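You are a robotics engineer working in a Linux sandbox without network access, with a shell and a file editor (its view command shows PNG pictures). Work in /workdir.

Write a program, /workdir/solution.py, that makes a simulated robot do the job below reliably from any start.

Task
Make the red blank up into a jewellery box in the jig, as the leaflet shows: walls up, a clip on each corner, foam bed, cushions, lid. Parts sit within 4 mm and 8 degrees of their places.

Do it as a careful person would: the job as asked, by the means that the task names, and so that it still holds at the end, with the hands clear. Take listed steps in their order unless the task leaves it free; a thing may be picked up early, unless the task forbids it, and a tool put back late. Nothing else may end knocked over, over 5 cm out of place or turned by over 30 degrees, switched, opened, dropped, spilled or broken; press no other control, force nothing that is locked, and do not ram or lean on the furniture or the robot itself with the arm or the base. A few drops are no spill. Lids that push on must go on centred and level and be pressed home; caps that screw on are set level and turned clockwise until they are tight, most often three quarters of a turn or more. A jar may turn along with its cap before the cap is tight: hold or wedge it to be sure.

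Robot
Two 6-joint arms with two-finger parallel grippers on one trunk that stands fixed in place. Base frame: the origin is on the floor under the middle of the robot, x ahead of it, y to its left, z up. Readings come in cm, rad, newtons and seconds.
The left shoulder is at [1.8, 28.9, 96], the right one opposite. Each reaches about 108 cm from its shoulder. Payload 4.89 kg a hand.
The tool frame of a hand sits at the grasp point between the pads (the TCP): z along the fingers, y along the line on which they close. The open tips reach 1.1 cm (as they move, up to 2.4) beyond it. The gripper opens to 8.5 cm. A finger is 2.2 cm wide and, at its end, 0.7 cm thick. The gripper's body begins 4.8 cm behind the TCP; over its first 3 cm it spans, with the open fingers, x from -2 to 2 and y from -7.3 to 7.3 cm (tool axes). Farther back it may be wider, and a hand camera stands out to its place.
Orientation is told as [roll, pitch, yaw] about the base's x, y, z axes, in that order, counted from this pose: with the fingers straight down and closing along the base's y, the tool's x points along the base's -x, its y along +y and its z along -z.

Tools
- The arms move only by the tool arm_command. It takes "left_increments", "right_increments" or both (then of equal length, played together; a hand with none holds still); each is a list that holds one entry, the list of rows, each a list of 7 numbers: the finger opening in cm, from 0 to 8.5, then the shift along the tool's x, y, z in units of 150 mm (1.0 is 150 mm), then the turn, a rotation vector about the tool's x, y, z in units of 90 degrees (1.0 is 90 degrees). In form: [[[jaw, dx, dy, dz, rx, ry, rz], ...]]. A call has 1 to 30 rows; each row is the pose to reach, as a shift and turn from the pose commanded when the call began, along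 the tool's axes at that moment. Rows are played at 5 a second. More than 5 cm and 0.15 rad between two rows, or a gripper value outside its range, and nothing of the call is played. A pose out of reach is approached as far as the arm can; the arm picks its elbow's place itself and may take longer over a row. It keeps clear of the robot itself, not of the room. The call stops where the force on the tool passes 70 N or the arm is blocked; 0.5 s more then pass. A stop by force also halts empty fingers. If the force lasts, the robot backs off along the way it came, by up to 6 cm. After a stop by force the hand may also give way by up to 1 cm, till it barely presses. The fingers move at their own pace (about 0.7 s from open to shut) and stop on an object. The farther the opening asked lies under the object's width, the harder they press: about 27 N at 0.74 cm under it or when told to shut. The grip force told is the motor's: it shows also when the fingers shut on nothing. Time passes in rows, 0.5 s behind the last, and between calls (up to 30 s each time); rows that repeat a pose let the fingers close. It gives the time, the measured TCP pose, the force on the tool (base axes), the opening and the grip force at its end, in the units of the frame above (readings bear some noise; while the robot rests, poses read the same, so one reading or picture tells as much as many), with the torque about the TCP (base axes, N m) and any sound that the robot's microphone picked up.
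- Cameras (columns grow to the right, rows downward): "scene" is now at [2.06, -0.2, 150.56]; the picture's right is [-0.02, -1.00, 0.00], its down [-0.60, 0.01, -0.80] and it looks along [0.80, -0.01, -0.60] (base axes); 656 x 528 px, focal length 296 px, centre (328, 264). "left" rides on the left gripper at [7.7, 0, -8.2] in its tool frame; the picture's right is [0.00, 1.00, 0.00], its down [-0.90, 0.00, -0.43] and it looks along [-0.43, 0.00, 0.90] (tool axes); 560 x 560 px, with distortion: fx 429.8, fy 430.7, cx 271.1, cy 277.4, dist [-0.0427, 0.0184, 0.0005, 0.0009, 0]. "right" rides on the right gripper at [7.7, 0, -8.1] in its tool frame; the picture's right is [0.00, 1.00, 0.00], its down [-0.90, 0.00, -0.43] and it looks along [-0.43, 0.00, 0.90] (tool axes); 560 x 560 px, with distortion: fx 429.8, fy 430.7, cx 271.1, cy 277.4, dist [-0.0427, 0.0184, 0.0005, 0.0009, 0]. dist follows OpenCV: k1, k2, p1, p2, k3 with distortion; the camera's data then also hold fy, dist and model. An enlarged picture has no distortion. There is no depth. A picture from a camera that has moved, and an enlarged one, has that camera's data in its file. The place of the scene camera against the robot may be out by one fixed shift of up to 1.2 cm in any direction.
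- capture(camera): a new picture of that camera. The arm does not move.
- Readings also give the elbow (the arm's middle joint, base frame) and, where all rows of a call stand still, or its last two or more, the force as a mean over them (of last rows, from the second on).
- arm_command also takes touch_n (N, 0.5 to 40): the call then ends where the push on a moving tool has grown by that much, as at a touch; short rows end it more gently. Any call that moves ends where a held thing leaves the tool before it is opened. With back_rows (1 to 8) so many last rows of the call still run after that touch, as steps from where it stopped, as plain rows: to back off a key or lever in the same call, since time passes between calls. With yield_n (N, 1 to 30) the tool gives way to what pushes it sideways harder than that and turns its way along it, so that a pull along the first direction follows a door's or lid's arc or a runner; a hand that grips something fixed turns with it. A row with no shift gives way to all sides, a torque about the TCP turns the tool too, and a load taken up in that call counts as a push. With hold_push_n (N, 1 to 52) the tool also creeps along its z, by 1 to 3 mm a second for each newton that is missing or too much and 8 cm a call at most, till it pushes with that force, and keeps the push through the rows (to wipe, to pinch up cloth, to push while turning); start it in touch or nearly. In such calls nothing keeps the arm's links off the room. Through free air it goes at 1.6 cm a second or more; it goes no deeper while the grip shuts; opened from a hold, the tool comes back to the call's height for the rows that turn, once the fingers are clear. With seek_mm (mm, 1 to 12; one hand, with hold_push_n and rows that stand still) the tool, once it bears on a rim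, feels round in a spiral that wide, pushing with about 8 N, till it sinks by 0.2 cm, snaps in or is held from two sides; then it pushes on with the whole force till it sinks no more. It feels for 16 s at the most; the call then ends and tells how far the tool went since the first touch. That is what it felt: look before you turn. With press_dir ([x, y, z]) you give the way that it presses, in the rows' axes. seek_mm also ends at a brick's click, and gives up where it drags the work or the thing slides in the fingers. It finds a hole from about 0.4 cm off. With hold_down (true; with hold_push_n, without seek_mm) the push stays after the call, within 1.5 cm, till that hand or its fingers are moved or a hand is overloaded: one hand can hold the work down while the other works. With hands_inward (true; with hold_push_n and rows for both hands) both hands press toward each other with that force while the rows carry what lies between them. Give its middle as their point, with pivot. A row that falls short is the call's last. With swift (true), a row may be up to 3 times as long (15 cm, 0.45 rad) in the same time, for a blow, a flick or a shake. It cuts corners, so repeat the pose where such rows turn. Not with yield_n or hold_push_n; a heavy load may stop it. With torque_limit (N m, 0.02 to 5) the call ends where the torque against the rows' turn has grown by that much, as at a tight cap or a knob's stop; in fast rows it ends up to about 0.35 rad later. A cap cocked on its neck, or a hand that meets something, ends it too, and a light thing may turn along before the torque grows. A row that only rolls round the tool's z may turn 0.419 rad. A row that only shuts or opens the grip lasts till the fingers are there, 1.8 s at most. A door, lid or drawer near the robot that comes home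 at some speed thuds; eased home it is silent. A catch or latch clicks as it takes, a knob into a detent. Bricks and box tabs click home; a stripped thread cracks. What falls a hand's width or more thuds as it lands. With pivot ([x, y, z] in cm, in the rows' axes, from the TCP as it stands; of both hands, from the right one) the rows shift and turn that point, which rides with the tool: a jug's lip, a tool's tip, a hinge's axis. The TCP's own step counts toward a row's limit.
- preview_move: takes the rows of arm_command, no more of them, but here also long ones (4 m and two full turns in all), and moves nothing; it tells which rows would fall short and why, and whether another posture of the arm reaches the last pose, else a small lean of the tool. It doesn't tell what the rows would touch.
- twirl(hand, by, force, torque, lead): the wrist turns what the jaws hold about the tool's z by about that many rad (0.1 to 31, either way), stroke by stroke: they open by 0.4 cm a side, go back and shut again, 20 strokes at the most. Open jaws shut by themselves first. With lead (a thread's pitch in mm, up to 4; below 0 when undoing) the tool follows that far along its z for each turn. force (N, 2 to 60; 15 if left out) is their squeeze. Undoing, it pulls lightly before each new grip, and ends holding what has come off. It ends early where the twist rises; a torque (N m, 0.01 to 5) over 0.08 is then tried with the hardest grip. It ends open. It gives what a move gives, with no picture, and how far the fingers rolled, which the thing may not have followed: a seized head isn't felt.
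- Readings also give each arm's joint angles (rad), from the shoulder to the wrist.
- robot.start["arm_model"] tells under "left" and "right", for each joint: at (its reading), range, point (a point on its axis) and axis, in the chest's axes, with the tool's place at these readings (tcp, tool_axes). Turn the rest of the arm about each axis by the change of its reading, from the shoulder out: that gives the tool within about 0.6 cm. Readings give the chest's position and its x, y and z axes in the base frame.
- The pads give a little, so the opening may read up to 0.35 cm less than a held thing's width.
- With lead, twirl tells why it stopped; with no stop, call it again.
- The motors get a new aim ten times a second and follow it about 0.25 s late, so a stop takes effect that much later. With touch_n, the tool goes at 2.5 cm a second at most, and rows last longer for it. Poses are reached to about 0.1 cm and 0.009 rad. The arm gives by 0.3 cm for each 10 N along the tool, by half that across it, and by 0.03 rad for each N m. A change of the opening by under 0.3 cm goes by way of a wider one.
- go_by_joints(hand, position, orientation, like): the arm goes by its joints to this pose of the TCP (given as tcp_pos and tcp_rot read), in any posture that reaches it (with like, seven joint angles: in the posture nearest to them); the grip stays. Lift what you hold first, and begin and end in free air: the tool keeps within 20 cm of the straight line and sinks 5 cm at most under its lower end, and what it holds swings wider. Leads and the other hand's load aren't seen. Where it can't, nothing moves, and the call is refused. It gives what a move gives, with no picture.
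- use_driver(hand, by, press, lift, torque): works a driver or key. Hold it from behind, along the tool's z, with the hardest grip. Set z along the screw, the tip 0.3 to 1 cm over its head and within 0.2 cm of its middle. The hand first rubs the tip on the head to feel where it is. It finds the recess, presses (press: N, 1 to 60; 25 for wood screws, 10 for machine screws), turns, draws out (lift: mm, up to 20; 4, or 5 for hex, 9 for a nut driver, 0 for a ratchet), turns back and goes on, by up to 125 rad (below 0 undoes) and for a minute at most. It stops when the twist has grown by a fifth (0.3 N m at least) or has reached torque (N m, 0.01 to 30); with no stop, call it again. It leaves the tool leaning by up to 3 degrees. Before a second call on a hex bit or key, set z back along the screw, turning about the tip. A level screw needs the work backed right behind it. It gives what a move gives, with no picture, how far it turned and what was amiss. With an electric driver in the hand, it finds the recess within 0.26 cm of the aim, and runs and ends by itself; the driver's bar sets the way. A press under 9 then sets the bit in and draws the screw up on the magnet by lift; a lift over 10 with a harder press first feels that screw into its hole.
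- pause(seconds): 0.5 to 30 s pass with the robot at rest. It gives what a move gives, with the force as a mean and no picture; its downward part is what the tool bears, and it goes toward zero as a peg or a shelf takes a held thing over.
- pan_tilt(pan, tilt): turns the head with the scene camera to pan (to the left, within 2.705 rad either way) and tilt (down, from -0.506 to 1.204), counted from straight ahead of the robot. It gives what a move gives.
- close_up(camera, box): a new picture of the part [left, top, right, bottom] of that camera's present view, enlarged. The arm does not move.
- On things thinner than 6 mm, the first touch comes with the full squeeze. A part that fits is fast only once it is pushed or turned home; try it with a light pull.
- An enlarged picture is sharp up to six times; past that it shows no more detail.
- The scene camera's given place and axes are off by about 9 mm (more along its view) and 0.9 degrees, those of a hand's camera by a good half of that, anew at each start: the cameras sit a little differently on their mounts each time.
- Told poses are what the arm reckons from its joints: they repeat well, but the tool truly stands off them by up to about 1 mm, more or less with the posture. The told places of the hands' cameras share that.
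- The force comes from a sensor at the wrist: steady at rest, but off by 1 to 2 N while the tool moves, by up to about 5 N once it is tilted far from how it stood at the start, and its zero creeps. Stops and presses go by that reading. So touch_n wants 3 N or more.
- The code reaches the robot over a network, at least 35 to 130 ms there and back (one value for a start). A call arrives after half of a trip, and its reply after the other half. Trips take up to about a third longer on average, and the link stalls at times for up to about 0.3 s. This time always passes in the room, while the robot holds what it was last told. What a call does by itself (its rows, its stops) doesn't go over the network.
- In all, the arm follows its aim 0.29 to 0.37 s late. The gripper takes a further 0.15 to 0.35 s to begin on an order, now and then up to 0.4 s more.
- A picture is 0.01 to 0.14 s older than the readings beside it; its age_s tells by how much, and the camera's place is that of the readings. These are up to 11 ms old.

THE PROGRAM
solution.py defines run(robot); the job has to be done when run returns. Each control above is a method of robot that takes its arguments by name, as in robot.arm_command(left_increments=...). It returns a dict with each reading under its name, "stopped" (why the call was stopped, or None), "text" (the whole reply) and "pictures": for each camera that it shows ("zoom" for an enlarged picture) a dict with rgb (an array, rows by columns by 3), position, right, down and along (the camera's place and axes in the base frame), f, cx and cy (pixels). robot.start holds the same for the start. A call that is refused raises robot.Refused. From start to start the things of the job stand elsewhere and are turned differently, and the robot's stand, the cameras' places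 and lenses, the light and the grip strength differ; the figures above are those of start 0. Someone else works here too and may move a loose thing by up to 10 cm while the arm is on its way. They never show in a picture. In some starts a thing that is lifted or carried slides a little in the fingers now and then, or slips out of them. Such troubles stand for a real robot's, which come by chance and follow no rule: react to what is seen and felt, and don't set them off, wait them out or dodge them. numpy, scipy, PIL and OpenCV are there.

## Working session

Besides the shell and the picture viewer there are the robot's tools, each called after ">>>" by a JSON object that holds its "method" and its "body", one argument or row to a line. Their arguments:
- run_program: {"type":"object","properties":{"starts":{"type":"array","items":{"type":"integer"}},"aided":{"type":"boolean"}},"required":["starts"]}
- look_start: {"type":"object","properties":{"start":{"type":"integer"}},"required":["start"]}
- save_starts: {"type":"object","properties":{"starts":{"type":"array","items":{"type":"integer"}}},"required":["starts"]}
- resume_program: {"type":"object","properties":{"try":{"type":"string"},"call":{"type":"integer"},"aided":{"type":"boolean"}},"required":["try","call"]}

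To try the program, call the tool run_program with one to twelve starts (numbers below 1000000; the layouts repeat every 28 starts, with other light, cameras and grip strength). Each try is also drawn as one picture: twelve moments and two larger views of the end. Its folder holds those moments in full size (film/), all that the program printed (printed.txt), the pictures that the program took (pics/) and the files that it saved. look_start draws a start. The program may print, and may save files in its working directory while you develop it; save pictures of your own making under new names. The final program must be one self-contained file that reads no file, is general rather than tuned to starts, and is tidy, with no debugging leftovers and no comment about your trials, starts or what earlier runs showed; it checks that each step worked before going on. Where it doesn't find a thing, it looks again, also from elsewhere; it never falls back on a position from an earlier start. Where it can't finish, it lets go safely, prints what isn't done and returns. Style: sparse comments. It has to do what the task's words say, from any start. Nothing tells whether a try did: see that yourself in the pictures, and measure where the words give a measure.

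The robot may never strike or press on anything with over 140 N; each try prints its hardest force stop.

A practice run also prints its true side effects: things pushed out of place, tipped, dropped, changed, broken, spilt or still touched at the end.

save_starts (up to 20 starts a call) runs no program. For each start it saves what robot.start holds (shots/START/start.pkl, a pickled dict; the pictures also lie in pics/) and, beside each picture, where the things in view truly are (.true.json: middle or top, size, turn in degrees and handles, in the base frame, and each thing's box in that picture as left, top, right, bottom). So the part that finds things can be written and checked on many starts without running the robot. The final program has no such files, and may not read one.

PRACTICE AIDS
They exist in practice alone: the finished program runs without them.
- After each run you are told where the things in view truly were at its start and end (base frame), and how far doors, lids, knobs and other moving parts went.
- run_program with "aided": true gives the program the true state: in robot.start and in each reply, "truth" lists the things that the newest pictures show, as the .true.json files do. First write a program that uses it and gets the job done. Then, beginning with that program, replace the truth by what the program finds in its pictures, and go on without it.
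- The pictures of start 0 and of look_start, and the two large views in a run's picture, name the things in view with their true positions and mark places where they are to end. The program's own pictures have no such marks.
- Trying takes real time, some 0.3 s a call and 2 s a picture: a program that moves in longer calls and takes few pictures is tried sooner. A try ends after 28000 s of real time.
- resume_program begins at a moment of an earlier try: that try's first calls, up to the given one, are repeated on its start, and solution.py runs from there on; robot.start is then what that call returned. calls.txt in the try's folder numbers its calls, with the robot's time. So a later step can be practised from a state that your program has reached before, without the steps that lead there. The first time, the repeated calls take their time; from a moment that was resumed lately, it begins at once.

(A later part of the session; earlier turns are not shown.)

```bash
cd /workdir/dev; cat c1_core.py c2_shapes.py
```

```text
"""Makes up a jewellery box in the jig: walls, corner clips, foam bed, cushions, lid.

Every part is located by fitting its shape to pictures of the hand cameras, laid down anew until one grip takes it
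to its seat, put in by touch, and looked at there before the next one is fetched.
"""
import itertools
from collections import namedtuple
from functools import lru_cache
from math import acos, asin, atan2, cos, hypot, pi, radians, sin, sqrt

import cv2
import numpy as np
from scipy.spatial import ConvexHull, cKDTree
from scipy.spatial.transform import Rotation

# Lengths are in cm, angles in rad; a pose is a 4 x 4 matrix in the base frame.
EX, EY, EZ = np.eye(3)
DOWN = np.diag([-1.0, 1.0, -1.0])


class Trouble(Exception):
    pass


def unit(v):
    v = np.asarray(v, float)
    return v / np.maximum(np.linalg.norm(v, axis=-1, keepdims=True), 1e-12)


def turn(vector):
    return cv2.Rodrigues(np.array(vector, float))[0]


def turn_of(R):
    return Rotation.from_matrix(R[:3, :3]).as_rotvec()


def pose(p=(0, 0, 0), R=None):
    T = np.eye(4)
    T[:3, 3] = p
    if R is not None:
        T[:3, :3] = R
    return T


def level(p, yaw=0.0):
    return pose(p, turn(EZ * yaw))


def inv(T):
    return pose(-T[:3, :3].T @ T[:3, 3], T[:3, :3].T)


def apply(T, points):
    return np.asarray(points, float) @ T[:3, :3].T + T[:3, 3]


def shifted(T, by):
    return pose(T[:3, 3] + by, T[:3, :3])


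def raised(T, by):
    return shifted(T, EZ * by)


def yaw_of(T):
    return atan2(T[1, 0] - T[0, 1], T[0, 0] + T[1, 1])


def tilt_of(T):
    return acos(np.clip(T[2, 2], -1, 1))


def apart(A, B):
    """Distance and angle between two poses."""
    c = (np.sum(A[:3, :3] * B[:3, :3]) - 1) / 2
    return np.linalg.norm(A[:3, 3] - B[:3, 3]), acos(np.clip(c, -1, 1))


def between(A, B, k):
    w = turn_of(A[:3, :3].T @ B[:3, :3])
    return pose(A[:3, 3] + k * (B[:3, 3] - A[:3, 3]), A[:3, :3] @ turn(k * w))


def wrap(a):
    return (a + pi) % (2 * pi) - pi


# ---------------------------------------------------------------- arms and cameras

class View:
    """An undistorted picture and the pose of the hand that took it."""

    def __init__(self, picture, hand, arm):
        self.rgb = np.ascontiguousarray(picture['rgb'])
        self.f, self.centre = picture['f'], np.array([picture['cx'], picture['cy']])
        self.hand, self.arm, self.gap = hand, arm, arm.gap
        self.size = np.array(self.rgb.shape[1::-1])
        self.cache = {}

    @property
    def camera(self):
        return self.hand @ self.arm.mount

    def project(self, points, camera=None):
        q = apply(inv(self.camera if camera is None else camera), points)
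        return q[..., :2] / np.maximum(q[..., 2:], 1.0) * self.f + self.centre

    def rays(self, pixels):
        q = (np.asarray(pixels, float) - self.centre) / self.f
        return unit(np.concatenate([q, np.ones_like(q[..., :1])], -1) @ self.camera[:3, :3].T)

    def on_plane(self, pixels, z):
        origin, d = self.camera[:3, 3], self.rays(pixels)
        return origin + d * (z - origin[2]) / d[..., 2:]


class Arm:
    def __init__(self, robot, side):
        self.robot, self.side = robot, side
        self.read(robot.start)
        self.aim, self.jaw = self.pose, min(self.gap, 8.5)
        pic = robot.start['pictures'][side]
        axes = Rotation.from_matrix(np.column_stack([pic['right'], pic['down'], pic['along']])).as_matrix()
        self.mount = self.told_mount = inv(self.pose) @ pose(pic['position'], axes)
        self.balance = np.ones(3, np.float32)
        self.lens, self.frame = (pic['f'], pic['cx'], pic['cy']), pic['rgb'].shape[1::-1]
        model = robot.start['arm_model'][side]
        joint, axis = np.array(model['point']), np.array(model['axis'])
        self.base = joint[0] + robot.start['chest position']
        across = np.eye(3) - np.outer(axis[1], axis[1])
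        self.upper = np.linalg.norm(across @ (joint[3] - joint[1]))
        self.fore = np.linalg.norm(across @ (joint[4] - joint[3]))
        self.offset = (joint[5] - joint[0]) @ axis[1]
        self.knuckle = abs((joint[6] - joint[5]) @ axis[5])
        self.length = abs((np.array(model['tcp']) - joint[5]) @ axis[6])

    def read(self, reply):
        s = self.side
        self.pose = pose(reply[s + '_tcp_pos'], Rotation.from_euler('xyz', reply[s + '_tcp_rot']).as_matrix() @ DOWN)
        self.gap = reply[s + '_finger_gap']
        self.force, self.torque = np.array(reply[s + '_force']), np.array(reply[s + '_wrist_torque'])
        self.stopped = reply['stopped']

    def posture(self, T):
        """Spare reach and wrist spin for a tool pose; None if the arm cannot take it."""
        z = T[:3, 2]
        w = T[:3, 3] - self.length * z - self.base
        r = hypot(w[0], w[1])
        if r < 25:
            return None
        heading = atan2(w[1], w[0]) - asin(self.offset / r)
        ahead, side = np.array([cos(heading), sin(heading), 0]), np.array([-sin(heading), cos(heading), 0])
        za, zs = z @ ahead, z @ side
        if abs(zs) > 0.9:
            return None
        link = (za * EZ - z[2] * ahead) / hypot(za, z[2])
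        p = w - self.knuckle * link
        spare = self.upper + self.fore - hypot(p @ ahead, p[2])
        spin = atan2(link @ T[:3, 1], -link @ T[:3, 0])
        if not 0.8 < spare < 50 or abs(spin) > 2.95:
            return None
        return spare, spin

    def leaning(self, point, lean, spin=0.0):
        """Tool pose at a point, leaning away from the shoulder and spun about its own axis."""
        d = np.asarray(point) - self.base
        heading = atan2(d[1], d[0]) - asin(self.offset / hypot(d[0], d[1]))
        return pose(point, turn(EZ * heading) @ turn(-EY * lean) @ DOWN @ turn(EZ * spin))

    def play(self, poses, hold=0, **options):
        """Runs through closely spaced poses; tells whether the last one was reached without a stop."""
        poses = list(poses) + [poses[-1]] * hold
        for first in range(0, len(poses), 30):
            part, back = poses[first:first + 30], inv(self.aim)
            rows = [[float(v) for v in (self.jaw, *(D[:3, 3] / 15), *(turn_of(D) / (pi / 2)))]
                    for D in (back @ T for T in part)]
            self.read(self.robot.arm_command(**{self.side + '_increments': [rows]}, **options))
            astray = apart(self.pose, part[-1])[0] > 1.5 and np.linalg.norm(self.force) < 12 and not self.stopped
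            if astray: log('ASTRAY', (self.pose - part[-1])[:3, 3], hold)
            self.aim = self.pose if self.stopped else part[-1]
            if self.stopped:
                return False
        return True

    def move(self, *targets, step=4.0, swing=0.14, jaw=None, hold=0, **options):
        """Goes straight from target to target, by rows of at most that step and swing."""
        if jaw is not None:
            self.jaw = float(np.clip(jaw, 0, 8.5))
        poses, last = [], self.aim
        for T in targets:
            distance, angle = apart(last, T)
            n = int(max(distance / step, angle / swing)) + 1
            poses += [between(last, T, (k + 1) / n) for k in range(n)]
            last = T
        return self.play(poses, hold, **options)

    def spins(self, A, B):
        """Poses from A to B that lean the short way and spin the way the wrist allows."""
        axis = np.cross(A[:3, 2], B[:3, 2])
        lean = unit(axis) * atan2(np.linalg.norm(axis), A[:3, 2] @ B[:3, 2])
        rest = turn_of((turn(lean) @ A[:3, :3]).T @ B[:3, :3])[2]
        a, b = self.posture(A), self.posture(B)
        if a and b:
            rest += 2 * pi * round((b[1] - a[1] - rest) / (2 * pi))
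        n = int(max(apart(A, B)[0] / 4.5, hypot(np.linalg.norm(lean), rest) / 0.13)) + 1
        return [pose(A[:3, 3] + k * (B[:3, 3] - A[:3, 3]), turn(k * lean) @ A[:3, :3] @ turn(EZ * k * rest))
                for k in np.arange(1, n + 1) / n]

    def go(self, target, jaw=None, hold=0):
        return self.move(*self.spins(self.aim, target), step=4.7, swing=0.145, jaw=jaw, hold=hold)

    def grip(self, jaw):
        self.move(self.aim, jaw=jaw, hold=4)

    def descend(self, T, height):
        """Comes down on a pose through free air, so that the next move starts from where the tool really is."""
        self.move(raised(T, height), step=1.0, swing=0.08)
        if self.move(T, step=0.4, hold=2, touch_n=6):
            log('   descend', (self.pose - T)[:3, 3], apart(self.pose, T)[1])
            self.aim = self.pose

    def holds(self, width):
        return max(width - 0.55, 0.1) < self.gap < 1.03 * width + 0.13

    def look(self, point=None, width=None):
        """A picture: the whole view, or an enlarged one of about that width round a point."""
        w, h = self.frame
        box = [0, 0, w, h]
        if point is not None:
            f, cx, cy = self.lens
            q = apply(inv(self.pose @ self.mount), point)
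            half = np.clip(f * width / q[2] / 2, w / 12, min(w, h) / 2)
            u = np.clip(cx + f * q[0] / q[2], half, w - half)
            v = np.clip(cy + f * q[1] / q[2], half, h - half)
            box = [int(round(c)) for c in (u - half, v - half, u + half, v + half)]
        return View(self.robot.close_up(camera=self.side, box=box)['pictures']['zoom'], self.pose, self)

    def sighting(self, point, distance, lean, spin=0.0):
        """Tool pose that has a point in the middle of the camera's view."""
        T = self.leaning(point, lean, spin)
        return shifted(T, -T[:3, :3] @ (self.mount[:3, 3] + distance * self.mount[:3, 2]))


# ---------------------------------------------------------------- shapes

def block(xs, ys, zs):
    return np.array(list(itertools.product(xs, ys, zs)), float)


def prism(profile, x0, x1):
    """A (y, z) profile drawn along x."""
    return np.array([(x, y, z) for x in (x0, x1) for y, z in profile], float)


def swapped(points):
    return points[:, [1, 0, 2]]


class Shape:
    """A union of convex pieces, each given by its corners.

    spacing: between the points on its edges. unseen: pieces whose edges are not to be looked for.
    play: how far a real edge may lie off. smooth: only its outline shows.
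    """

    def __init__(self, pieces, spacing=None, unseen=(), play=0.04, smooth=False):
        self.spacing, self.play, self.smooth = spacing, play, smooth
        self.pieces = [np.asarray(p, float) for p in pieces]
        self.hulls = [ConvexHull(p) for p in self.pieces]
        self.planes = [np.unique(h.equations.round(5), axis=0) for h in self.hulls]
        corners = np.vstack([p for k, p in enumerate(self.pieces) if k not in unseen])
        self.corners = corners[ConvexHull(corners).vertices]
        if spacing:
            self.points, self.along, self.sides = self.creases(spacing, unseen)

    def depth(self, points):
        """Negative inside; outside, a lower bound of the distance."""
        return np.min([(points @ e[:, :3].T + e[:, 3]).max(-1) for e in self.planes], axis=0)

    def creases(self, spacing, unseen):
        """Points along the edges, with each edge's direction and the normals of its two faces."""
        points, along, sides = [], [], []
        for k, (corners, hull) in enumerate(zip(self.pieces, self.hulls)):
            for i, face in enumerate(hull.simplices if k not in unseen else []):
                for c, j in enumerate(hull.neighbors[i]):
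                    normals = hull.equations[[i, j], :3]
                    a, b = corners[np.delete(face, c)]
                    n = int(np.linalg.norm(b - a) / spacing + 0.3)
                    if j > i and normals[0] @ normals[1] < 0.97:
                        points += [a + (b - a) * (m + 0.5) / n for m in range(n)]
                        along += [unit(b - a)] * n
                        sides += [normals] * n
        points, along, sides = np.array(points), np.array(along), np.array(sides)
        u = unit(np.cross(along, [0.31, 0.57, 0.76]))
        angles = np.arange(32)[:, None, None] * pi / 16
        ring = points + 0.01 * (np.cos(angles) * u + np.sin(angles) * np.cross(along, u))
        inside = (self.depth(ring) < 0).sum(0)
        keep = (abs(inside - 16) > 1) & (inside < 31)
        for i, j in cKDTree(points).query_pairs(spacing / 3):
            keep[j] &= not (keep[i] and abs(along[i] @ along[j]) > 0.99 and
                            np.linalg.norm(np.cross(points[j] - points[i], along[i])) < 0.01)
        return points[keep], along[keep], sides[keep]

    def hides(self, eye, points, grow=-0.004):
        """Which points lie behind the shape as seen from the eye."""
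        hidden, d = np.zeros(len(points), bool), points - eye
        for e in self.planes:
            start, rate = e[:, :3] @ eye + e[:, 3] - grow, d @ e[:, :3].T
            t = -start / np.where(abs(rate) < 1e-9, 1e-9, rate)
            enter, leave = np.where(rate < -1e-9, t, 0).max(1), np.where(rate < -1e-9, 1, t).min(1)
            hidden |= np.maximum(enter, 0) < np.minimum(leave, 1)
        return hidden

    def outline(self, eye):
        seen = ~self.hides(eye, self.points)
        if self.smooth:
            seen &= (self.sides * (eye - self.points)[:, None]).sum(2).prod(1) < 0
        return self.points[seen], self.along[seen]

    def skin(self, spacing):
        """Points all over the surface."""
        points = []
        for corners, hull in zip(self.pieces, self.hulls):
            for a, b, c in corners[hull.simplices]:
                n = int(max(np.linalg.norm([a - b, b - c, c - a], axis=1)) / spacing) + 1
                i, j = np.triu_indices(n + 1)
                points.append(a + np.outer(i / n, b - a) + np.outer((n - j) / n, c - a))
        points = np.vstack(points)
        return points[np.unique((points / spacing * 1.5).round(), axis=0, return_index=True)[1]]


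def tip_reach(gap):
    """How far the finger tips stand beyond the TCP."""
    return sqrt(5.75 ** 2 - (gap / 2 - 0.57) ** 2) - 3.3


def finger_pieces(gap):
    y, z = gap / 2, tip_reach(gap)
    pad = block((-1.1, 1.1), (y, y + 0.7), (z - 3.8, z))
    back = np.vstack([block((-1.1, 1.1), (y + 0.3, y + 0.9), (z - 1.2,)),
                      block((-1.35, 1.35), (y + 0.1, y + 1.7), (z - 3.8,)),
                      block((-1.35, 1.35), (y + 0.1, y + 3.1), (z - 4.7, z - 5.7))])
    links = np.vstack([block((-1.95, 1.95), (y + 0.2, y + 1.4), (z - 4.0,)),
                       block((-1.95, 1.95), (y + 3.1,), (z - 4.8,)),
                       block((-1.95, 1.95), (0.7, 6.3 + gap / 14), (-6.2 - gap / 5, -9.5))])
    return [p * (1, side, 1) for p in (pad, back, links) for side in (1, -1)]


@lru_cache(maxsize=None)
def finger_shape(gap):
    return Shape(finger_pieces(gap))


def fingers(gap):
    return finger_shape(round(max(gap, 0.0), 1))


@lru_cache(maxsize=None)
def hand_skin(gap):
    wrist = [(5.5 * cos(a), 5.5 * sin(a), z) for a in np.arange(12) * pi / 6 for z in (-7.4, -20)]
    camera = block((4, 10.5), (-2.5, 2.5), (-6.5, -13))
    tips, rest = fingers(gap).skin(0.25), Shape(finger_pieces(gap) + [wrist, camera]).skin(0.9)
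    edge = tip_reach(gap) - 2.0
    return np.vstack([tips[tips[:, 2] > edge], rest[rest[:, 2] <= edge]]).astype(np.float32)


def hand_points(gap):
    """Points on the fingers, closely spaced at the tips, and on the hand's body and camera."""
    return hand_skin(round(gap, 1))


# Heights over the jig's plate.
RAILS, FLOOR, BOARD, TABLE = 1.92, 0.32, -0.68, -2.08


def jig_shape():
    """A plate with four bevelled rails, on its base; the origin is in the middle of the plate's top."""
    pieces = [block((-6.8, 6.8), (-8.3, 8.3), (-0.6, 0))]
    for k, (inner, length) in enumerate([(5.15, 3.5), (6.65, 2.2)]):
        profile = [(0, 0), (1.4, 0), (1.4, RAILS), (0.58, RAILS), (0, RAILS - 0.68)]
        rail = prism(profile, -length, length) + EY * inner
        pieces += [(rail if k else swapped(rail)) * (s, s, 1) for s in (1, -1)]
    pieces += [block((-7.8, 7.8), (-4.9, 4.9), (-0.6, -0.05)), block((-4.0, 4.0), (-9.3, 9.3), (-0.6, -0.05)),
               block((-12, 12), (-12, 12), (-2, -0.6))]
    return Shape(pieces, 0.35, unseen=(5, 6, 7))


def clip_shape():
    """An L-shaped channel, open below, with its outer corner toward -x, -y."""
    long, high = 2.4, 1.6
    outer = prism([(0, -high), (0, -0.25), (0.26, -0.25), (0.26, -1.32), (0.09, -high)], 0, long)
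    top = prism([(0, -0.25), (0, -0.11), (0.11, 0), (0.72, 0), (0.72, -0.25)], 0.11, long)
    lip = prism([(0.5, -0.25), (0.72, -0.25), (0.72, -1.12), (0.63, -1.12), (0.5, -0.85)], 0.5, long)
    pieces = [p + (-long / 2, -long / 2, high / 2) for q in (outer, top, lip) for p in (q, swapped(q))]
    return Shape(pieces, 0.12, play=0.02)


def rounded(half, radius):
    ways = unit(block((0, 1), (0, 1), (0, 1))[1:])
    return np.vstack([(np.array(half) - radius + radius * ways) * s for s in block((-1, 1), (-1, 1), (-1, 1))])


def cushion_shape():
    """Two rounded halves with a slit between them."""
    half = rounded((1.8, 1.55, 1.35), 0.3)
    return Shape([half + EY * s * 1.6 for s in (1, -1)], 0.2, smooth=True)


def bed_shape():
    """A frame with a bar between its two pockets."""
    z = (-0.8, 0.8)
    side, end = block((-6.05, 6.05), (3.25, 4.55), z), block((4.65, 6.05), (-3.25, 3.25), z)
    return Shape([block((-0.85, 0.85), (-3.25, 3.25), z)] + [p * (s, s, 1) for s in (1, -1) for p in (side, end)], 0.35)


def lid_shape():
    """The origin is in the middle of the top face, under the knot."""
    body, ribbon = block((-7.25, 7.25), (-5.75, 5.75), (-1.5, 0)), block((-0.74, 0.74), (-5.75, 5.75), (0, 0.02))
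    knot = block((-0.8, 0.8), (-1, 1), (0, 2))
    loop = np.vstack([block((0.8,), (-0.5, 0.5), (0.5, 1.4)), block((3.6,), (-1.4, 1.4), (0.2, 1.7))])
    return Shape([body, ribbon, knot, loop, loop * (-1, 1, 1)], 0.35, unseen=(2, 3, 4))


# The blank's base, and its hinges: each with x along the crease and y along the flat wall.
HALF, WALL = np.array([5.0, 6.5]), 3.0
HINGES = [level((*(HALF * (-sin(a), cos(a))), 0), a) for a in (pi / 2, pi, -pi / 2, 0)]


def blank_shape(folds=(0, 0, 0, 0), unseen=()):
    """The blank with its near, right, far and left walls folded up by these angles."""
    walls = [apply(HINGES[k] @ pose(R=turn(EX * fold)), block((-1, 1), (0, WALL), (-0.1, 0.1)) * (length - 0.15, 1, 1))
             for k, (fold, length) in enumerate(zip(folds, HALF[[1, 0, 1, 0]]))]
    return Shape(walls + [block((-HALF[0], HALF[0]), (-HALF[1], HALF[1]), (-0.1, 0.1))], 0.4, unseen)


def tray_shape(a, b, high, wall):
    """An open box with its origin under the middle of its floor."""
    sides = block((a - wall, a), (-b, b), (0, high)), block((-a, a), (b - wall, b), (0, high))
    floor = block((-a, a), (-b, b), (0, 0.2))
    return Shape([p * (s, s, 1) for s in (1, -1) for p in sides] + [floor], 0.5, unseen=(4,), play=0.08)


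JIG = jig_shape()
BOX = blank_shape((pi / 2,) * 4)
TRAYS = [tray_shape(7.5, 8.5, 7.0, 0.8), tray_shape(6.25, 5.75, 1.6, 0.25), tray_shape(5.9, 5.4, 1.85, 0.25)]
# In the jig's frame: the jig with its board and the blank's stand, and the back of the bench, which the hands avoid.
FIXTURE = Shape(JIG.pieces[:7] + [block((-13.5, 9.5), (-39, 44), (TABLE, BOARD)),
                                  block((-5.3, 1.3), (17.3, 23.7), (BOARD, RAILS))])
BEHIND = Shape([block((29, 45), (-70, 70), (TABLE, 24))])
```

```bash
cd /workdir/dev; cat c3_fit.py c4_find.py c5_site.py
```

```text
# ---------------------------------------------------------------- fitting shapes to pictures

def tones(view, blur):
    """The picture smoothed, on a scale where contrast does not depend on the light."""
    if blur not in view.cache:
        view.cache[blur] = np.log(cv2.GaussianBlur(view.rgb.astype(np.float32), (0, 0), blur) + 14)
    return view.cache[blur]


def sample(image, pixels):
    pixels = np.asarray(pixels, np.float32)
    flat = pixels.reshape(-1, pixels.shape[-2], 2)
    out = cv2.remap(image, flat, None, cv2.INTER_LINEAR, borderMode=cv2.BORDER_REPLICATE)
    return out.reshape(pixels.shape[:-1] + image.shape[2:])


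def seen_edges(view, shape, T, screens=()):
    """Edge points of a posed shape that the view shows: shape's frame, pixels, and pixel normals."""
    eye = view.camera[:3, 3]
    points, along = shape.outline(apply(inv(T), eye))
    world = apply(T, points)
    uv = view.project(world)
    keep = np.all((uv > 3) & (uv < view.size - 4), axis=1)
    for screen, S, grow in [(fingers(view.gap), view.hand, 0.08), *screens]:
        keep &= ~screen.hides(apply(inv(S), eye), apply(inv(S), world), grow)
    t = view.project(world + 0.05 * along @ T[:3, :3].T) - uv
    keep &= np.linalg.norm(t, axis=1) > 0.012 * view.f / np.linalg.norm(T[:3, 3] - eye)
    t = unit(t[keep])
    return points[keep], uv[keep], np.column_stack([-t[:, 1], t[:, 0]])


def contrast(view, uv, normals, reach, blur):
    """Strength of the picture's edges along each normal, from -reach to reach pixels."""
    steps = np.arange(-reach - 1, reach + 2)[None, :, None]
    line, side = uv[:, None] + steps * normals[:, None], normals[:, None, ::-1] * (1, -1) * 1.5 * blur
    profile = sum(sample(tones(view, blur), line + k * side) for k in (-1, 0, 1)) / 3
    return np.linalg.norm(profile[:, 2:] - profile[:, :-2], axis=2) * max(blur, 1)


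def nearest_edges(view, uv, normals, reach):
    """Along each normal, the offset of the likeliest edge in the picture, and how far to trust it."""
    blur = 1.0 if reach < 8 else 2.0
    g = contrast(view, uv, normals, reach + 1, blur)
    mid, steps = g[:, 1:-1], np.arange(-reach, reach + 1)
    peaks = (mid >= g[:, :-2]) & (mid > g[:, 2:])
    worth = peaks * np.minimum(mid, 0.25) * np.exp(-(steps / (0.8 * reach)) ** 2)
    i, k = np.arange(len(uv)), worth.argmax(1)
    a, b, c = g[i, k], g[i, k + 1], g[i, k + 2]
    offset = steps[k] + np.clip(0.5 * (a - c) / np.minimum(a - 2 * b + c, -1e-6), -0.5, 0.5)
    return offset, np.clip(b / 0.08 - 0.4, 0, 1) * peaks[i, k]


def best_shift(view, uv, normals, reach):
    """The shift in the picture that lays an outline best on the picture's edges."""
    image = tones(view, 2.0)
    gx, gy = (cv2.Sobel(image, cv2.CV_32F, k, 1 - k) / 2 for k in (1, 0))
    products = np.dstack([(gx * gx).sum(2), 2 * (gx * gy).sum(2), (gy * gy).sum(2)])
    steps = np.arange(-reach, reach + 1, 2)
    shifts = np.array(list(itertools.product(steps, steps)))
    weights = np.column_stack([normals[:, 0] ** 2, normals.prod(1), normals[:, 1] ** 2])
    strength = np.sqrt(np.maximum((sample(products, shifts[:, None] + uv) * weights).sum(2), 0))
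    return shifts[np.minimum(strength, 0.35).mean(1).argmax()]


def fit(views, shape, T, reaches, slack=(1, 1, 1, 0.3, 0.3, 0.3), axes=np.eye(3), screens=(), hunt=0.0, mount=False):
    """Refines a pose on the edges in the views; gives it with the share of edges that agree.

    reaches: search distances in cm, round by round. slack: how far the pose may be out along and about axes.
    hunt: the first round looks that far for the outline as a whole. mount: also corrects the camera's mount.
    """
    if not views:
        return T, 0.0
    first, arm = T, views[0].arm
    stiffness = 1 / np.array([*slack, *([0.8] * 3 + [0.02] * 3 if mount else [])]) ** 2
    frame = np.kron(np.eye(2), axes)
    agree = 0.0
    for round_, reach in enumerate(reaches):
        matches = []
        for view in views:
            points, uv, normals = seen_edges(view, shape, T, screens)
            if len(points) < 8:
                continue
            scale = view.f / np.linalg.norm(T[:3, 3] - view.camera[:3, 3])
            if hunt and not round_:
                uv = uv + best_shift(view, uv, normals, int(hunt * scale))
            pixels = max(int(reach * scale), 3)
            offset, weight = nearest_edges(view, uv, normals, pixels)
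            matches.append((view, points, normals, (uv * normals).sum(1) + offset, weight, scale, pixels))
        if not matches:
            return first, 0.0
        for attempt in range(4):
            drift = list(frame.T @ np.r_[T[:3, 3] - first[:3, 3], turn_of(T[:3, :3] @ first[:3, :3].T)])
            if mount:
                change = inv(arm.told_mount) @ arm.mount
                drift += [*change[:3, 3], *turn_of(change)]
            H, g, good = np.diag(stiffness), -stiffness * drift, []
            for view, points, normals, found, weight, scale, pixels in matches:
                camera, world = view.camera, apply(T, points)
                q = apply(inv(camera), world)
                miss = found - (view.project(world) * normals).sum(1)
                slope = np.column_stack([normals, -(normals * q[:, :2]).sum(1) / q[:, 2]]) * view.f / q[:, 2:]
                push = slope @ camera[:3, :3].T
                J = np.hstack([push, np.cross(world - T[:3, 3], push)]) @ frame
                if mount:
                    J = np.hstack([J, -slope, -np.cross(q, slope)])
                width = 1e3 if hunt and not round_ and not attempt else pixels / 3
                w = weight / (1 + (miss / width) ** 2) ** 2 * 30 / len(points) / (0.03 * scale) ** 2
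                H, g = H + J.T @ (J * w[:, None]), g + J.T @ (w * miss)
                good.append(weight * (abs(miss) < max(1.5, shape.play * scale)))
            step = np.linalg.solve(H, g)
            move = frame @ step[:6]
            T = pose(T[:3, 3] + move[:3], turn(move[3:]) @ T[:3, :3])
            if mount:
                arm.mount = arm.mount @ pose(step[6:9], turn(step[9:]))
            agree = np.concatenate(good).mean()
    return T, agree


# ---------------------------------------------------------------- finding things

def hues(view, blur=1.2):
    """Brightness and the shares of green and blue against red, with the camera's cast taken out."""
    key = 'hues', blur
    if key not in view.cache:
        r, g, b = cv2.split(cv2.GaussianBlur(view.rgb.astype(np.float32), (0, 0), blur) * view.arm.balance + 2)
        view.cache[key] = r, g / r, b / r
    return view.cache[key]


def gold(view):
    r, g, b = hues(view)
    return (g > 0.3 + 0.8 * np.minimum(b, 0.45)) & (r > 18) & (b < 0.39 + 1.4 * np.clip(g - 0.78, 0, 0.25))


def warm(view):
    r, g, b = hues(view)
    return (r > 18) & (g > 0.55) & (b < 0.8)


def beige(view, green=0.63):
    r, g, b = hues(view, 2.0)
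    return (r > 35) & (b > 0.72) & (b < 0.89) & (g > green + 0.34 * b) & (g < 1.03)


def shaded_beige(view):
    return beige(view, 0.59)


def black(view):
    r, g, b = hues(view, 1.5)
    return (b > 0.9) & (g > 0.85) & (r < 0.5 * np.median(r[b < 0.7]))


def red(view):
    r, g, b = hues(view)
    return (g < 0.5) & (r > 30) & (b > 0.6 * g)


def rotation_grid(n):
    """Evenly spread rotations, on a spiral over the unit quaternions."""
    s = np.arange(n) + 0.5
    r, q, a, b = np.sqrt(s / n), np.sqrt(1 - s / n), 2 * pi * s / sqrt(2), 2 * pi * s / 1.533751168755
    return Rotation.from_quat(np.column_stack([r * np.sin(a), r * np.cos(a), q * np.sin(b), q * np.cos(b)])).as_matrix()


def tangent_planes(view, mask, n=24):
    """Planes through the camera that touch the mask from all sides."""
    pixels = cv2.convexHull(cv2.findNonZero(mask.astype(np.uint8)))[:, 0].astype(float)
    ways = np.column_stack([np.cos(np.arange(n) * 2 * pi / n), np.sin(np.arange(n) * 2 * pi / n)])
    touch = pixels[(pixels @ ways.T).argmax(0)]
    keep = np.all((touch > 2) & (touch < view.size - 3), axis=1)
    normals = unit(np.column_stack([ways, -((touch - view.centre) * ways).sum(1) / view.f]))[keep] @ view.camera[:3, :3].T
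    return np.column_stack([normals, normals @ view.camera[:3, 3]])


def wedge_in(planes, corners, rotations, give):
    """For each rotation, the place where the corners best touch the planes, and what misfit is left."""
    N = planes[:, :3]
    wanted = planes[:, 3] - (N @ (rotations @ corners.T)).max(2)
    w = np.ones_like(wanted)
    for _ in range(4):
        H = (w @ (N[:, :, None] * N[:, None]).reshape(-1, 9)).reshape(-1, 3, 3) + 1e-9 * np.eye(3)
        places = np.linalg.solve(H, ((w * wanted) @ N)[..., None])[..., 0]
        miss = ((places @ N.T - wanted) / give) ** 2
        w = 1 / (1 + miss)
    return places, np.log1p(miss).mean(1)


def guesses(planes, corners, rotations, give, count):
    """The poses that fit the planes best and differ from each other."""
    cost = wedge_in(planes, corners, rotations, give)[1]
    jolts = Rotation.from_rotvec(block(*[np.linspace(-1, 1, 5)] * 3))
    found = []
    while len(found) < count and cost.min() < 1e3:
        R = rotations[cost.argmin()]
        cost[(rotations * R).sum((1, 2)) > 1 + 2 * cos(0.4)] = 1e3
        for size in (0.16, 0.06):
            near = (jolts ** size).as_matrix() @ R
            places, misfit = wedge_in(planes, corners, near, give)
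            R = near[misfit.argmin()]
        found.append(pose(places[misfit.argmin()], R))
    return found


def silhouette(view, shape, T):
    mask = np.zeros(view.rgb.shape[:2], np.uint8)
    for corners in shape.pieces:
        cv2.fillConvexPoly(mask, cv2.convexHull(view.project(apply(T, corners)).round().astype(np.int32)), 1)
    return mask > 0


def evidence(view, shape, T, screens=()):
    """Length of the edges that a view bears out, less a part of those that it doesn't."""
    points, uv, normals = seen_edges(view, shape, T, screens)
    if not len(points):
        return 0.0
    play = shape.play * view.f / np.linalg.norm(T[:3, 3] - view.camera[:3, 3])
    offset, weight = nearest_edges(view, uv, normals, max(int(2 * play), 3))
    return (weight * np.exp(-(offset / max(1.5 * play, 1.5)) ** 2) - 0.3).sum() * shape.spacing


def convincing(edges, colour):
    return edges > 1.2 and colour > 0.3


def disc(width):
    k = max(int(width / 2), 1) * 2 + 1
    return cv2.getStructuringElement(cv2.MORPH_ELLIPSE, (k, k))


class Kind:
    """What a part looks like: its shape and colours, the thinnest piece of it, and how it may lie."""

    def __init__(self, name, shape, colours, thin, rotations, bridge=0.15):
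        self.name, self.shape, self.colours, self.rotations = name, shape, colours, rotations
        self.thin, self.bridge = thin, bridge
        self.skin = shape.skin(0.4)
        self.radius = np.linalg.norm(shape.corners, axis=1).max()

    def mask(self, view, colour, point, allowed, others):
        """Where a view shows a colour, off the fingers and off the other parts of that colour."""
        scale = view.f / np.linalg.norm(point - view.camera[:3, 3])
        mask = colour(view)
        alike = [(p.shape, p.pose) for p in others if p.kind.colours == self.colours]
        for shape, T in [(fingers(view.gap), view.hand)] + alike:
            mask &= ~silhouette(view, shape, T)
        if self is not CLIP:
            pixels = np.dstack(np.meshgrid(*map(np.arange, view.size)))
            mask &= allowed(view.on_plane(pixels, point[2] - 1))
        mask = cv2.morphologyEx(mask.astype(np.uint8), cv2.MORPH_CLOSE, disc(0.1 * scale))
        return cv2.morphologyEx(mask, cv2.MORPH_OPEN, disc(self.thin * scale)), scale

    def blob(self, view, colour, point, allowed, others):
        """The patch of a colour that lies nearest to a point."""
        mask, scale = self.mask(view, colour, point, allowed, others)
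        size = self.radius * scale
        mask &= cv2.circle(np.zeros_like(mask), tuple(view.project(point).astype(int).tolist()), int(1.6 * size), 1, -1)
        n, labels, _, middles = cv2.connectedComponentsWithStats(cv2.dilate(mask, disc(self.bridge * scale)))
        areas = np.bincount(labels[self.colours[0](view)], minlength=n)
        worth = (areas * np.exp(-(np.linalg.norm(middles - view.project(point), axis=1) / size) ** 2))[1:]
        if n < 2 or worth.max() < 0.04 * size ** 2:
            return None
        return (labels == worth.argmax() + 1) & (mask > 0)

    def refine(self, views, T, screens):
        reaches = [max(self.radius * k, 2.5 * self.shape.play) for k in (0.1, 0.06, 0.03, 0.0)]
        return fit(views, self.shape, T, reaches, slack=(0.2 * self.radius,) * 3 + (0.3,) * 3, screens=screens)[0]

    def support(self, views, T, screens=()):
        """How well the views bear out a pose: by edges and by colour."""
        edges, colour = [], []
        for view in views:
            S = fit([view], self.shape, T, [3 * self.shape.play], (0.03,) * 3 + (0.003,) * 3, screens=screens)[0]
            inside = silhouette(view, self.shape, S) & ~silhouette(view, fingers(view.gap), view.hand)
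            edges.append(evidence(view, self.shape, S, screens) / self.radius)
            colour.append((self.colours[0](view) & inside).sum() / (inside.sum() + 1))
        return np.mean(edges), np.mean(colour)

    def locate(self, views, point, allowed, others, screens, starts):
        """Candidate poses of the part near a point, the best first, each as (edge support, colour share, pose)."""
        starts, found = list(starts), []
        for colour in self.colours:
            blobs = [(view, self.blob(view, colour, point, allowed, others)) for view in views]
            planes = np.vstack([np.zeros((0, 4))] + [tangent_planes(view, blob) for view, blob in blobs if blob is not None])
            if len(planes) >= 12:
                starts += guesses(planes, self.shape.corners, self.rotations, 0.04 * self.radius, 8)
        for keep in (3, 1, 1):
            for T in starts:
                T = self.refine(views, T, screens)
                if all(apart(T, other[2])[1] > 0.02 or apart(T, other[2])[0] > 0.05 for other in found):
                    found.append((*self.support(views, T, screens), T))
            found.sort(key=lambda f: -f[0] - 3 * f[1])
            starts = [T @ pose(R=turn(0.12 * s * axis)) for *_, T in found[:keep] for axis in (EX, EY, EZ) for s in (1, -1)]
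        return found


TURNS = rotation_grid(4000)
HALF_TURNS = TURNS[(TURNS[:, 2, 2] > 0) & (TURNS[:, 0, 0] > 0)]
LYING = HALF_TURNS[HALF_TURNS[:, 2, 2] > 0.75]
CLIP = Kind('clip', clip_shape(), [gold, warm], 0.08, TURNS)
CUSHION = Kind('cushion', cushion_shape(), [beige, shaded_beige], 1.7, HALF_TURNS)
BED = Kind('foam bed', bed_shape(), [black], 0.7, LYING)
LID = Kind('lid', lid_shape(), [red], 1.0, LYING, 1.8)
BLANK = Kind('blank', blank_shape(), [red], 1.0, LYING)


# ---------------------------------------------------------------- the bench

def plan_view(view, image, frame, xs, ys, z):
    """An image of a view laid on a level plane, and where the view covers the plane."""
    grid = np.dstack([*np.meshgrid(xs, ys, indexing='ij'), np.full((len(xs), len(ys)), z)])
    uv = view.project(apply(frame, grid))
    free = 1 - cv2.dilate(silhouette(view, fingers(view.gap), view.hand).astype(np.uint8), disc(20))
    return sample(image, uv), np.all((uv > 2) & (uv < view.size - 3), axis=2) & (sample(free, uv) > 0)


def jig_in(view, z):
    """The likeliest place of the jig in a view: a grey plate with four brown rails, on wood."""
    cell, mid = 0.25, view.on_plane(view.centre, z)
    steps = np.arange(-45, 45, cell)
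    image, covered = plan_view(view, np.minimum(hues(view)[2], 1.1), level(mid), steps, steps, 0)
    image[~covered] = 0.6
    u = np.arange(-11, 11.1, cell)
    best = (0, None)
    for yaw in np.radians(np.arange(-15, 16, 3)):
        p = np.dstack([*np.meshgrid(u, u, indexing='ij'), np.zeros((len(u), len(u)))]) @ turn(EZ * yaw)
        model = (abs(p[..., 0]) < 6.8) & (abs(p[..., 1]) < 8.3) & (JIG.depth(p + EZ) > 0.15)
        match = cv2.matchTemplate(image, model.astype(np.float32), cv2.TM_CCOEFF_NORMED)
        i, j = np.unravel_index(match.argmax(), match.shape)
        if match[i, j] > best[0]:
            best = match[i, j], level(mid + (steps[i] - u[0], steps[j] - u[0], 0), yaw)
    return best


def grey_balance(views, J):
    """Gains that make the jig's plate grey."""
    spots = apply(J, block(np.linspace(-3, 3, 9), np.linspace(-4, 4, 9), (0,)))
    colours = np.array([np.median(sample(view.rgb, view.project(spots)), axis=0) for view in views])
    return (1 / (colours / colours.mean(1, keepdims=True)).mean(0)).astype(np.float32)


def table_edges(views, J):
    """Where the table ends in front and on the right, in the jig's frame."""
    xs, ys = np.arange(-30, 10, 0.25), np.arange(-65, 0, 0.25)
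    wooden = seen = 0
    for view in views:
        r, g, b = hues(view)
        image, covered = plan_view(view, ((b < 0.72) & (g > 0.68)).astype(np.float32), J, xs, ys, TABLE)
        wooden, seen = wooden + image * covered, seen + covered
    front = wooden[:, ys > -38].sum(1) > 0.35 * seen[:, ys > -38].sum(1) + 1
    right = wooden[xs > -13].sum(0) > 0.35 * seen[xs > -13].sum(0) + 1
    return xs[max(np.flatnonzero(~front & (xs < -13)), default=0)], ys[max(np.flatnonzero(~right & (ys < -38)), default=0)]


def rim_match(views, J, shape, xs, ys):
    """For each place, how well the rim of an open box fits the views there, and at what yaw."""
    a, b, high = shape.corners.max(0)
    edges, seen = np.zeros((2, len(xs), len(ys))), 0
    for view in views:
        image, covered = plan_view(view, tones(view, 1.0), J, xs, ys, TABLE + high)
        for k in (0, 1):
            slope = np.linalg.norm(cv2.Sobel(image, cv2.CV_32F, k, 1 - k), axis=2) / 8
            edges[k] += np.sqrt(np.minimum(slope, 0.2)) * covered
        seen = seen + covered
    edges /= np.maximum(seen, 1)
    u, yaws = np.arange(-55, 56) * (xs[1] - xs[0]), np.radians(np.arange(-24, 25, 1.5))
    match = np.ones((len(yaws), len(xs), len(ys))) * (xs > 8.5 + a)[:, None]
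    for n, yaw in enumerate(yaws):
        p = abs(np.dstack(np.meshgrid(u, u, indexing='ij')) @ turn(EZ * yaw)[:2, :2])
        for k, (across, along) in enumerate([(a, b), (b, a)]):
            lines = np.exp(-((p[..., k] - across + 0.1) / 0.2) ** 2) * (p[..., 1 - k] < along)
            match[n] *= cv2.filter2D(edges[k], -1, lines / lines.sum(), borderType=cv2.BORDER_CONSTANT)
    return match.max(0), yaws[match.argmax(0)]


def trays_in(views, J):
    """The open boxes that stand behind the board."""
    xs, ys = np.arange(7, 31, 0.2), np.arange(-50, 26, 0.2)
    match, yaws = map(np.array, zip(*[rim_match(views, J, shape, xs, ys) for shape in TRAYS]))
    found = []
    for _ in TRAYS:
        k, i, j = np.unravel_index(match.argmax(), match.shape)
        T, agree = fit(views, TRAYS[k], J @ level((xs[i], ys[j], TABLE), yaws[k, i, j]), [0.3, 0.25, 0.2],
                       slack=(0.5, 0.5, 0.01, 0.001, 0.001, 0.05))
        log('tray', k, match[k, i, j], agree, (inv(J) @ T)[:3, 3], np.degrees(yaw_of(T)))
        match[k], match[..., abs(ys - ys[j]) < 10] = 0, 0
        if agree > 0.2:
            found.append((TRAYS[k], T))
    return found


def sightings(views, kind, z, allowed, others):
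    """Places where several views agree that a part of that kind may lie, the likeliest first."""
    hits = []
    for view in views:
        mask, scale = kind.mask(view, kind.colours[0], view.on_plane(view.centre, z), allowed, others)
        n, _, stats, middles = cv2.connectedComponentsWithStats(cv2.dilate(mask, disc(max(kind.bridge, 0.3) * scale)))
        for box, middle in zip(stats[1:], middles[1:]):
            point = view.on_plane(middle, z)
            size = kind.radius * view.f / np.linalg.norm(point - view.camera[:3, 3])
            if 0.25 < box[4] / size ** 2 < 5 and allowed(point):
                hits.append((min(box[4] / size ** 2, 1.2) * (np.linalg.norm(view.rays(middle)[:2]) < 0.8), point))
    places = []
    while hits:
        worth, points = np.array([h[0] for h in hits]) + 1e-3, np.array([h[1] for h in hits])
        near = np.linalg.norm(points[:, None] - points, axis=2) < 0.6 + 0.7 * kind.radius
        group = near[(near @ worth).argmax()]
        places.append((worth[group].sum(), np.average(points[group], axis=0, weights=worth[group] ** 2)))
        hits = [hit for hit, taken in zip(hits, group) if not taken]
    return places


class Ground:
    """The height of everything on the bench, as it is and with safety margins round it."""
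    CELL, MARGINS = 0.1, (0.0, 0.1, 0.2, 0.35, 0.6, 1.2)

    def __init__(self, J, solids):
        self.corner = J[:2, 3] + (-35, -70)
        height = np.full((750, 1400), J[2, 3] + TABLE, np.float32)
        for shape, T in solids:
            for corners in shape.pieces:
                self.add(height, apply(T, corners))
        self.maps = [cv2.dilate(height, disc(2 * m / self.CELL + 0.1)) + m / 2 if m else height for m in self.MARGINS]

    def cells(self, points):
        return np.clip(((points[..., :2] - self.corner) / self.CELL + 0.5).astype(np.int32), 0, (749, 1399))

    def add(self, height, corners):
        (i0, j0), (i1, j1) = self.cells(np.array([corners.min(0), corners.max(0)]))
        x = self.corner[0] + np.arange(i0, i1 + 1)[:, None] * self.CELL
        y = self.corner[1] + np.arange(j0, j1 + 1) * self.CELL
        top, bottom = np.inf, -np.inf
        for a, b, c, d in np.unique(ConvexHull(corners).equations.round(5), axis=0):
            z = -(a * x + b * y + d - 0.02) / (c if abs(c) > 1e-4 else 1e-4)
            top, bottom = (np.minimum(top, z), bottom) if c > -1e-4 else (top, np.maximum(bottom, z))
        patch = height[i0:i1 + 1, j0:j1 + 1]
        patch[:] = np.where(top >= bottom, np.maximum(patch, top), patch)

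    def room(self, points):
        """How far the ground stays level with the points all round each of them."""
        flat = (abs(self.maps[0] - points[0, 2]) < 0.15).astype(np.uint8)
        return cv2.distanceTransform(flat, cv2.DIST_L2, 5)[tuple(self.cells(points).T)] * self.CELL

    def sunk(self, points, margin=0):
        """How deep each point lies under the ground, taken with the margin of that index."""
        cells = self.cells(points)
        return self.maps[margin][cells[..., 0], cells[..., 1]] - points[..., 2]

    def clearance(self, points):
        """The widest margin that all the points keep; below zero where they run into something."""
        points = points[self.sunk(points, -1) > 0]
        if not len(points):
            return self.MARGINS[-1]
        for margin in range(len(self.MARGINS) - 2, -1, -1):
            depth = self.sunk(points, margin)
            points = points[depth > 0]
            if not len(points):
                return self.MARGINS[margin]
        return -0.1 * depth.max() - 0.004 * len(points)
```

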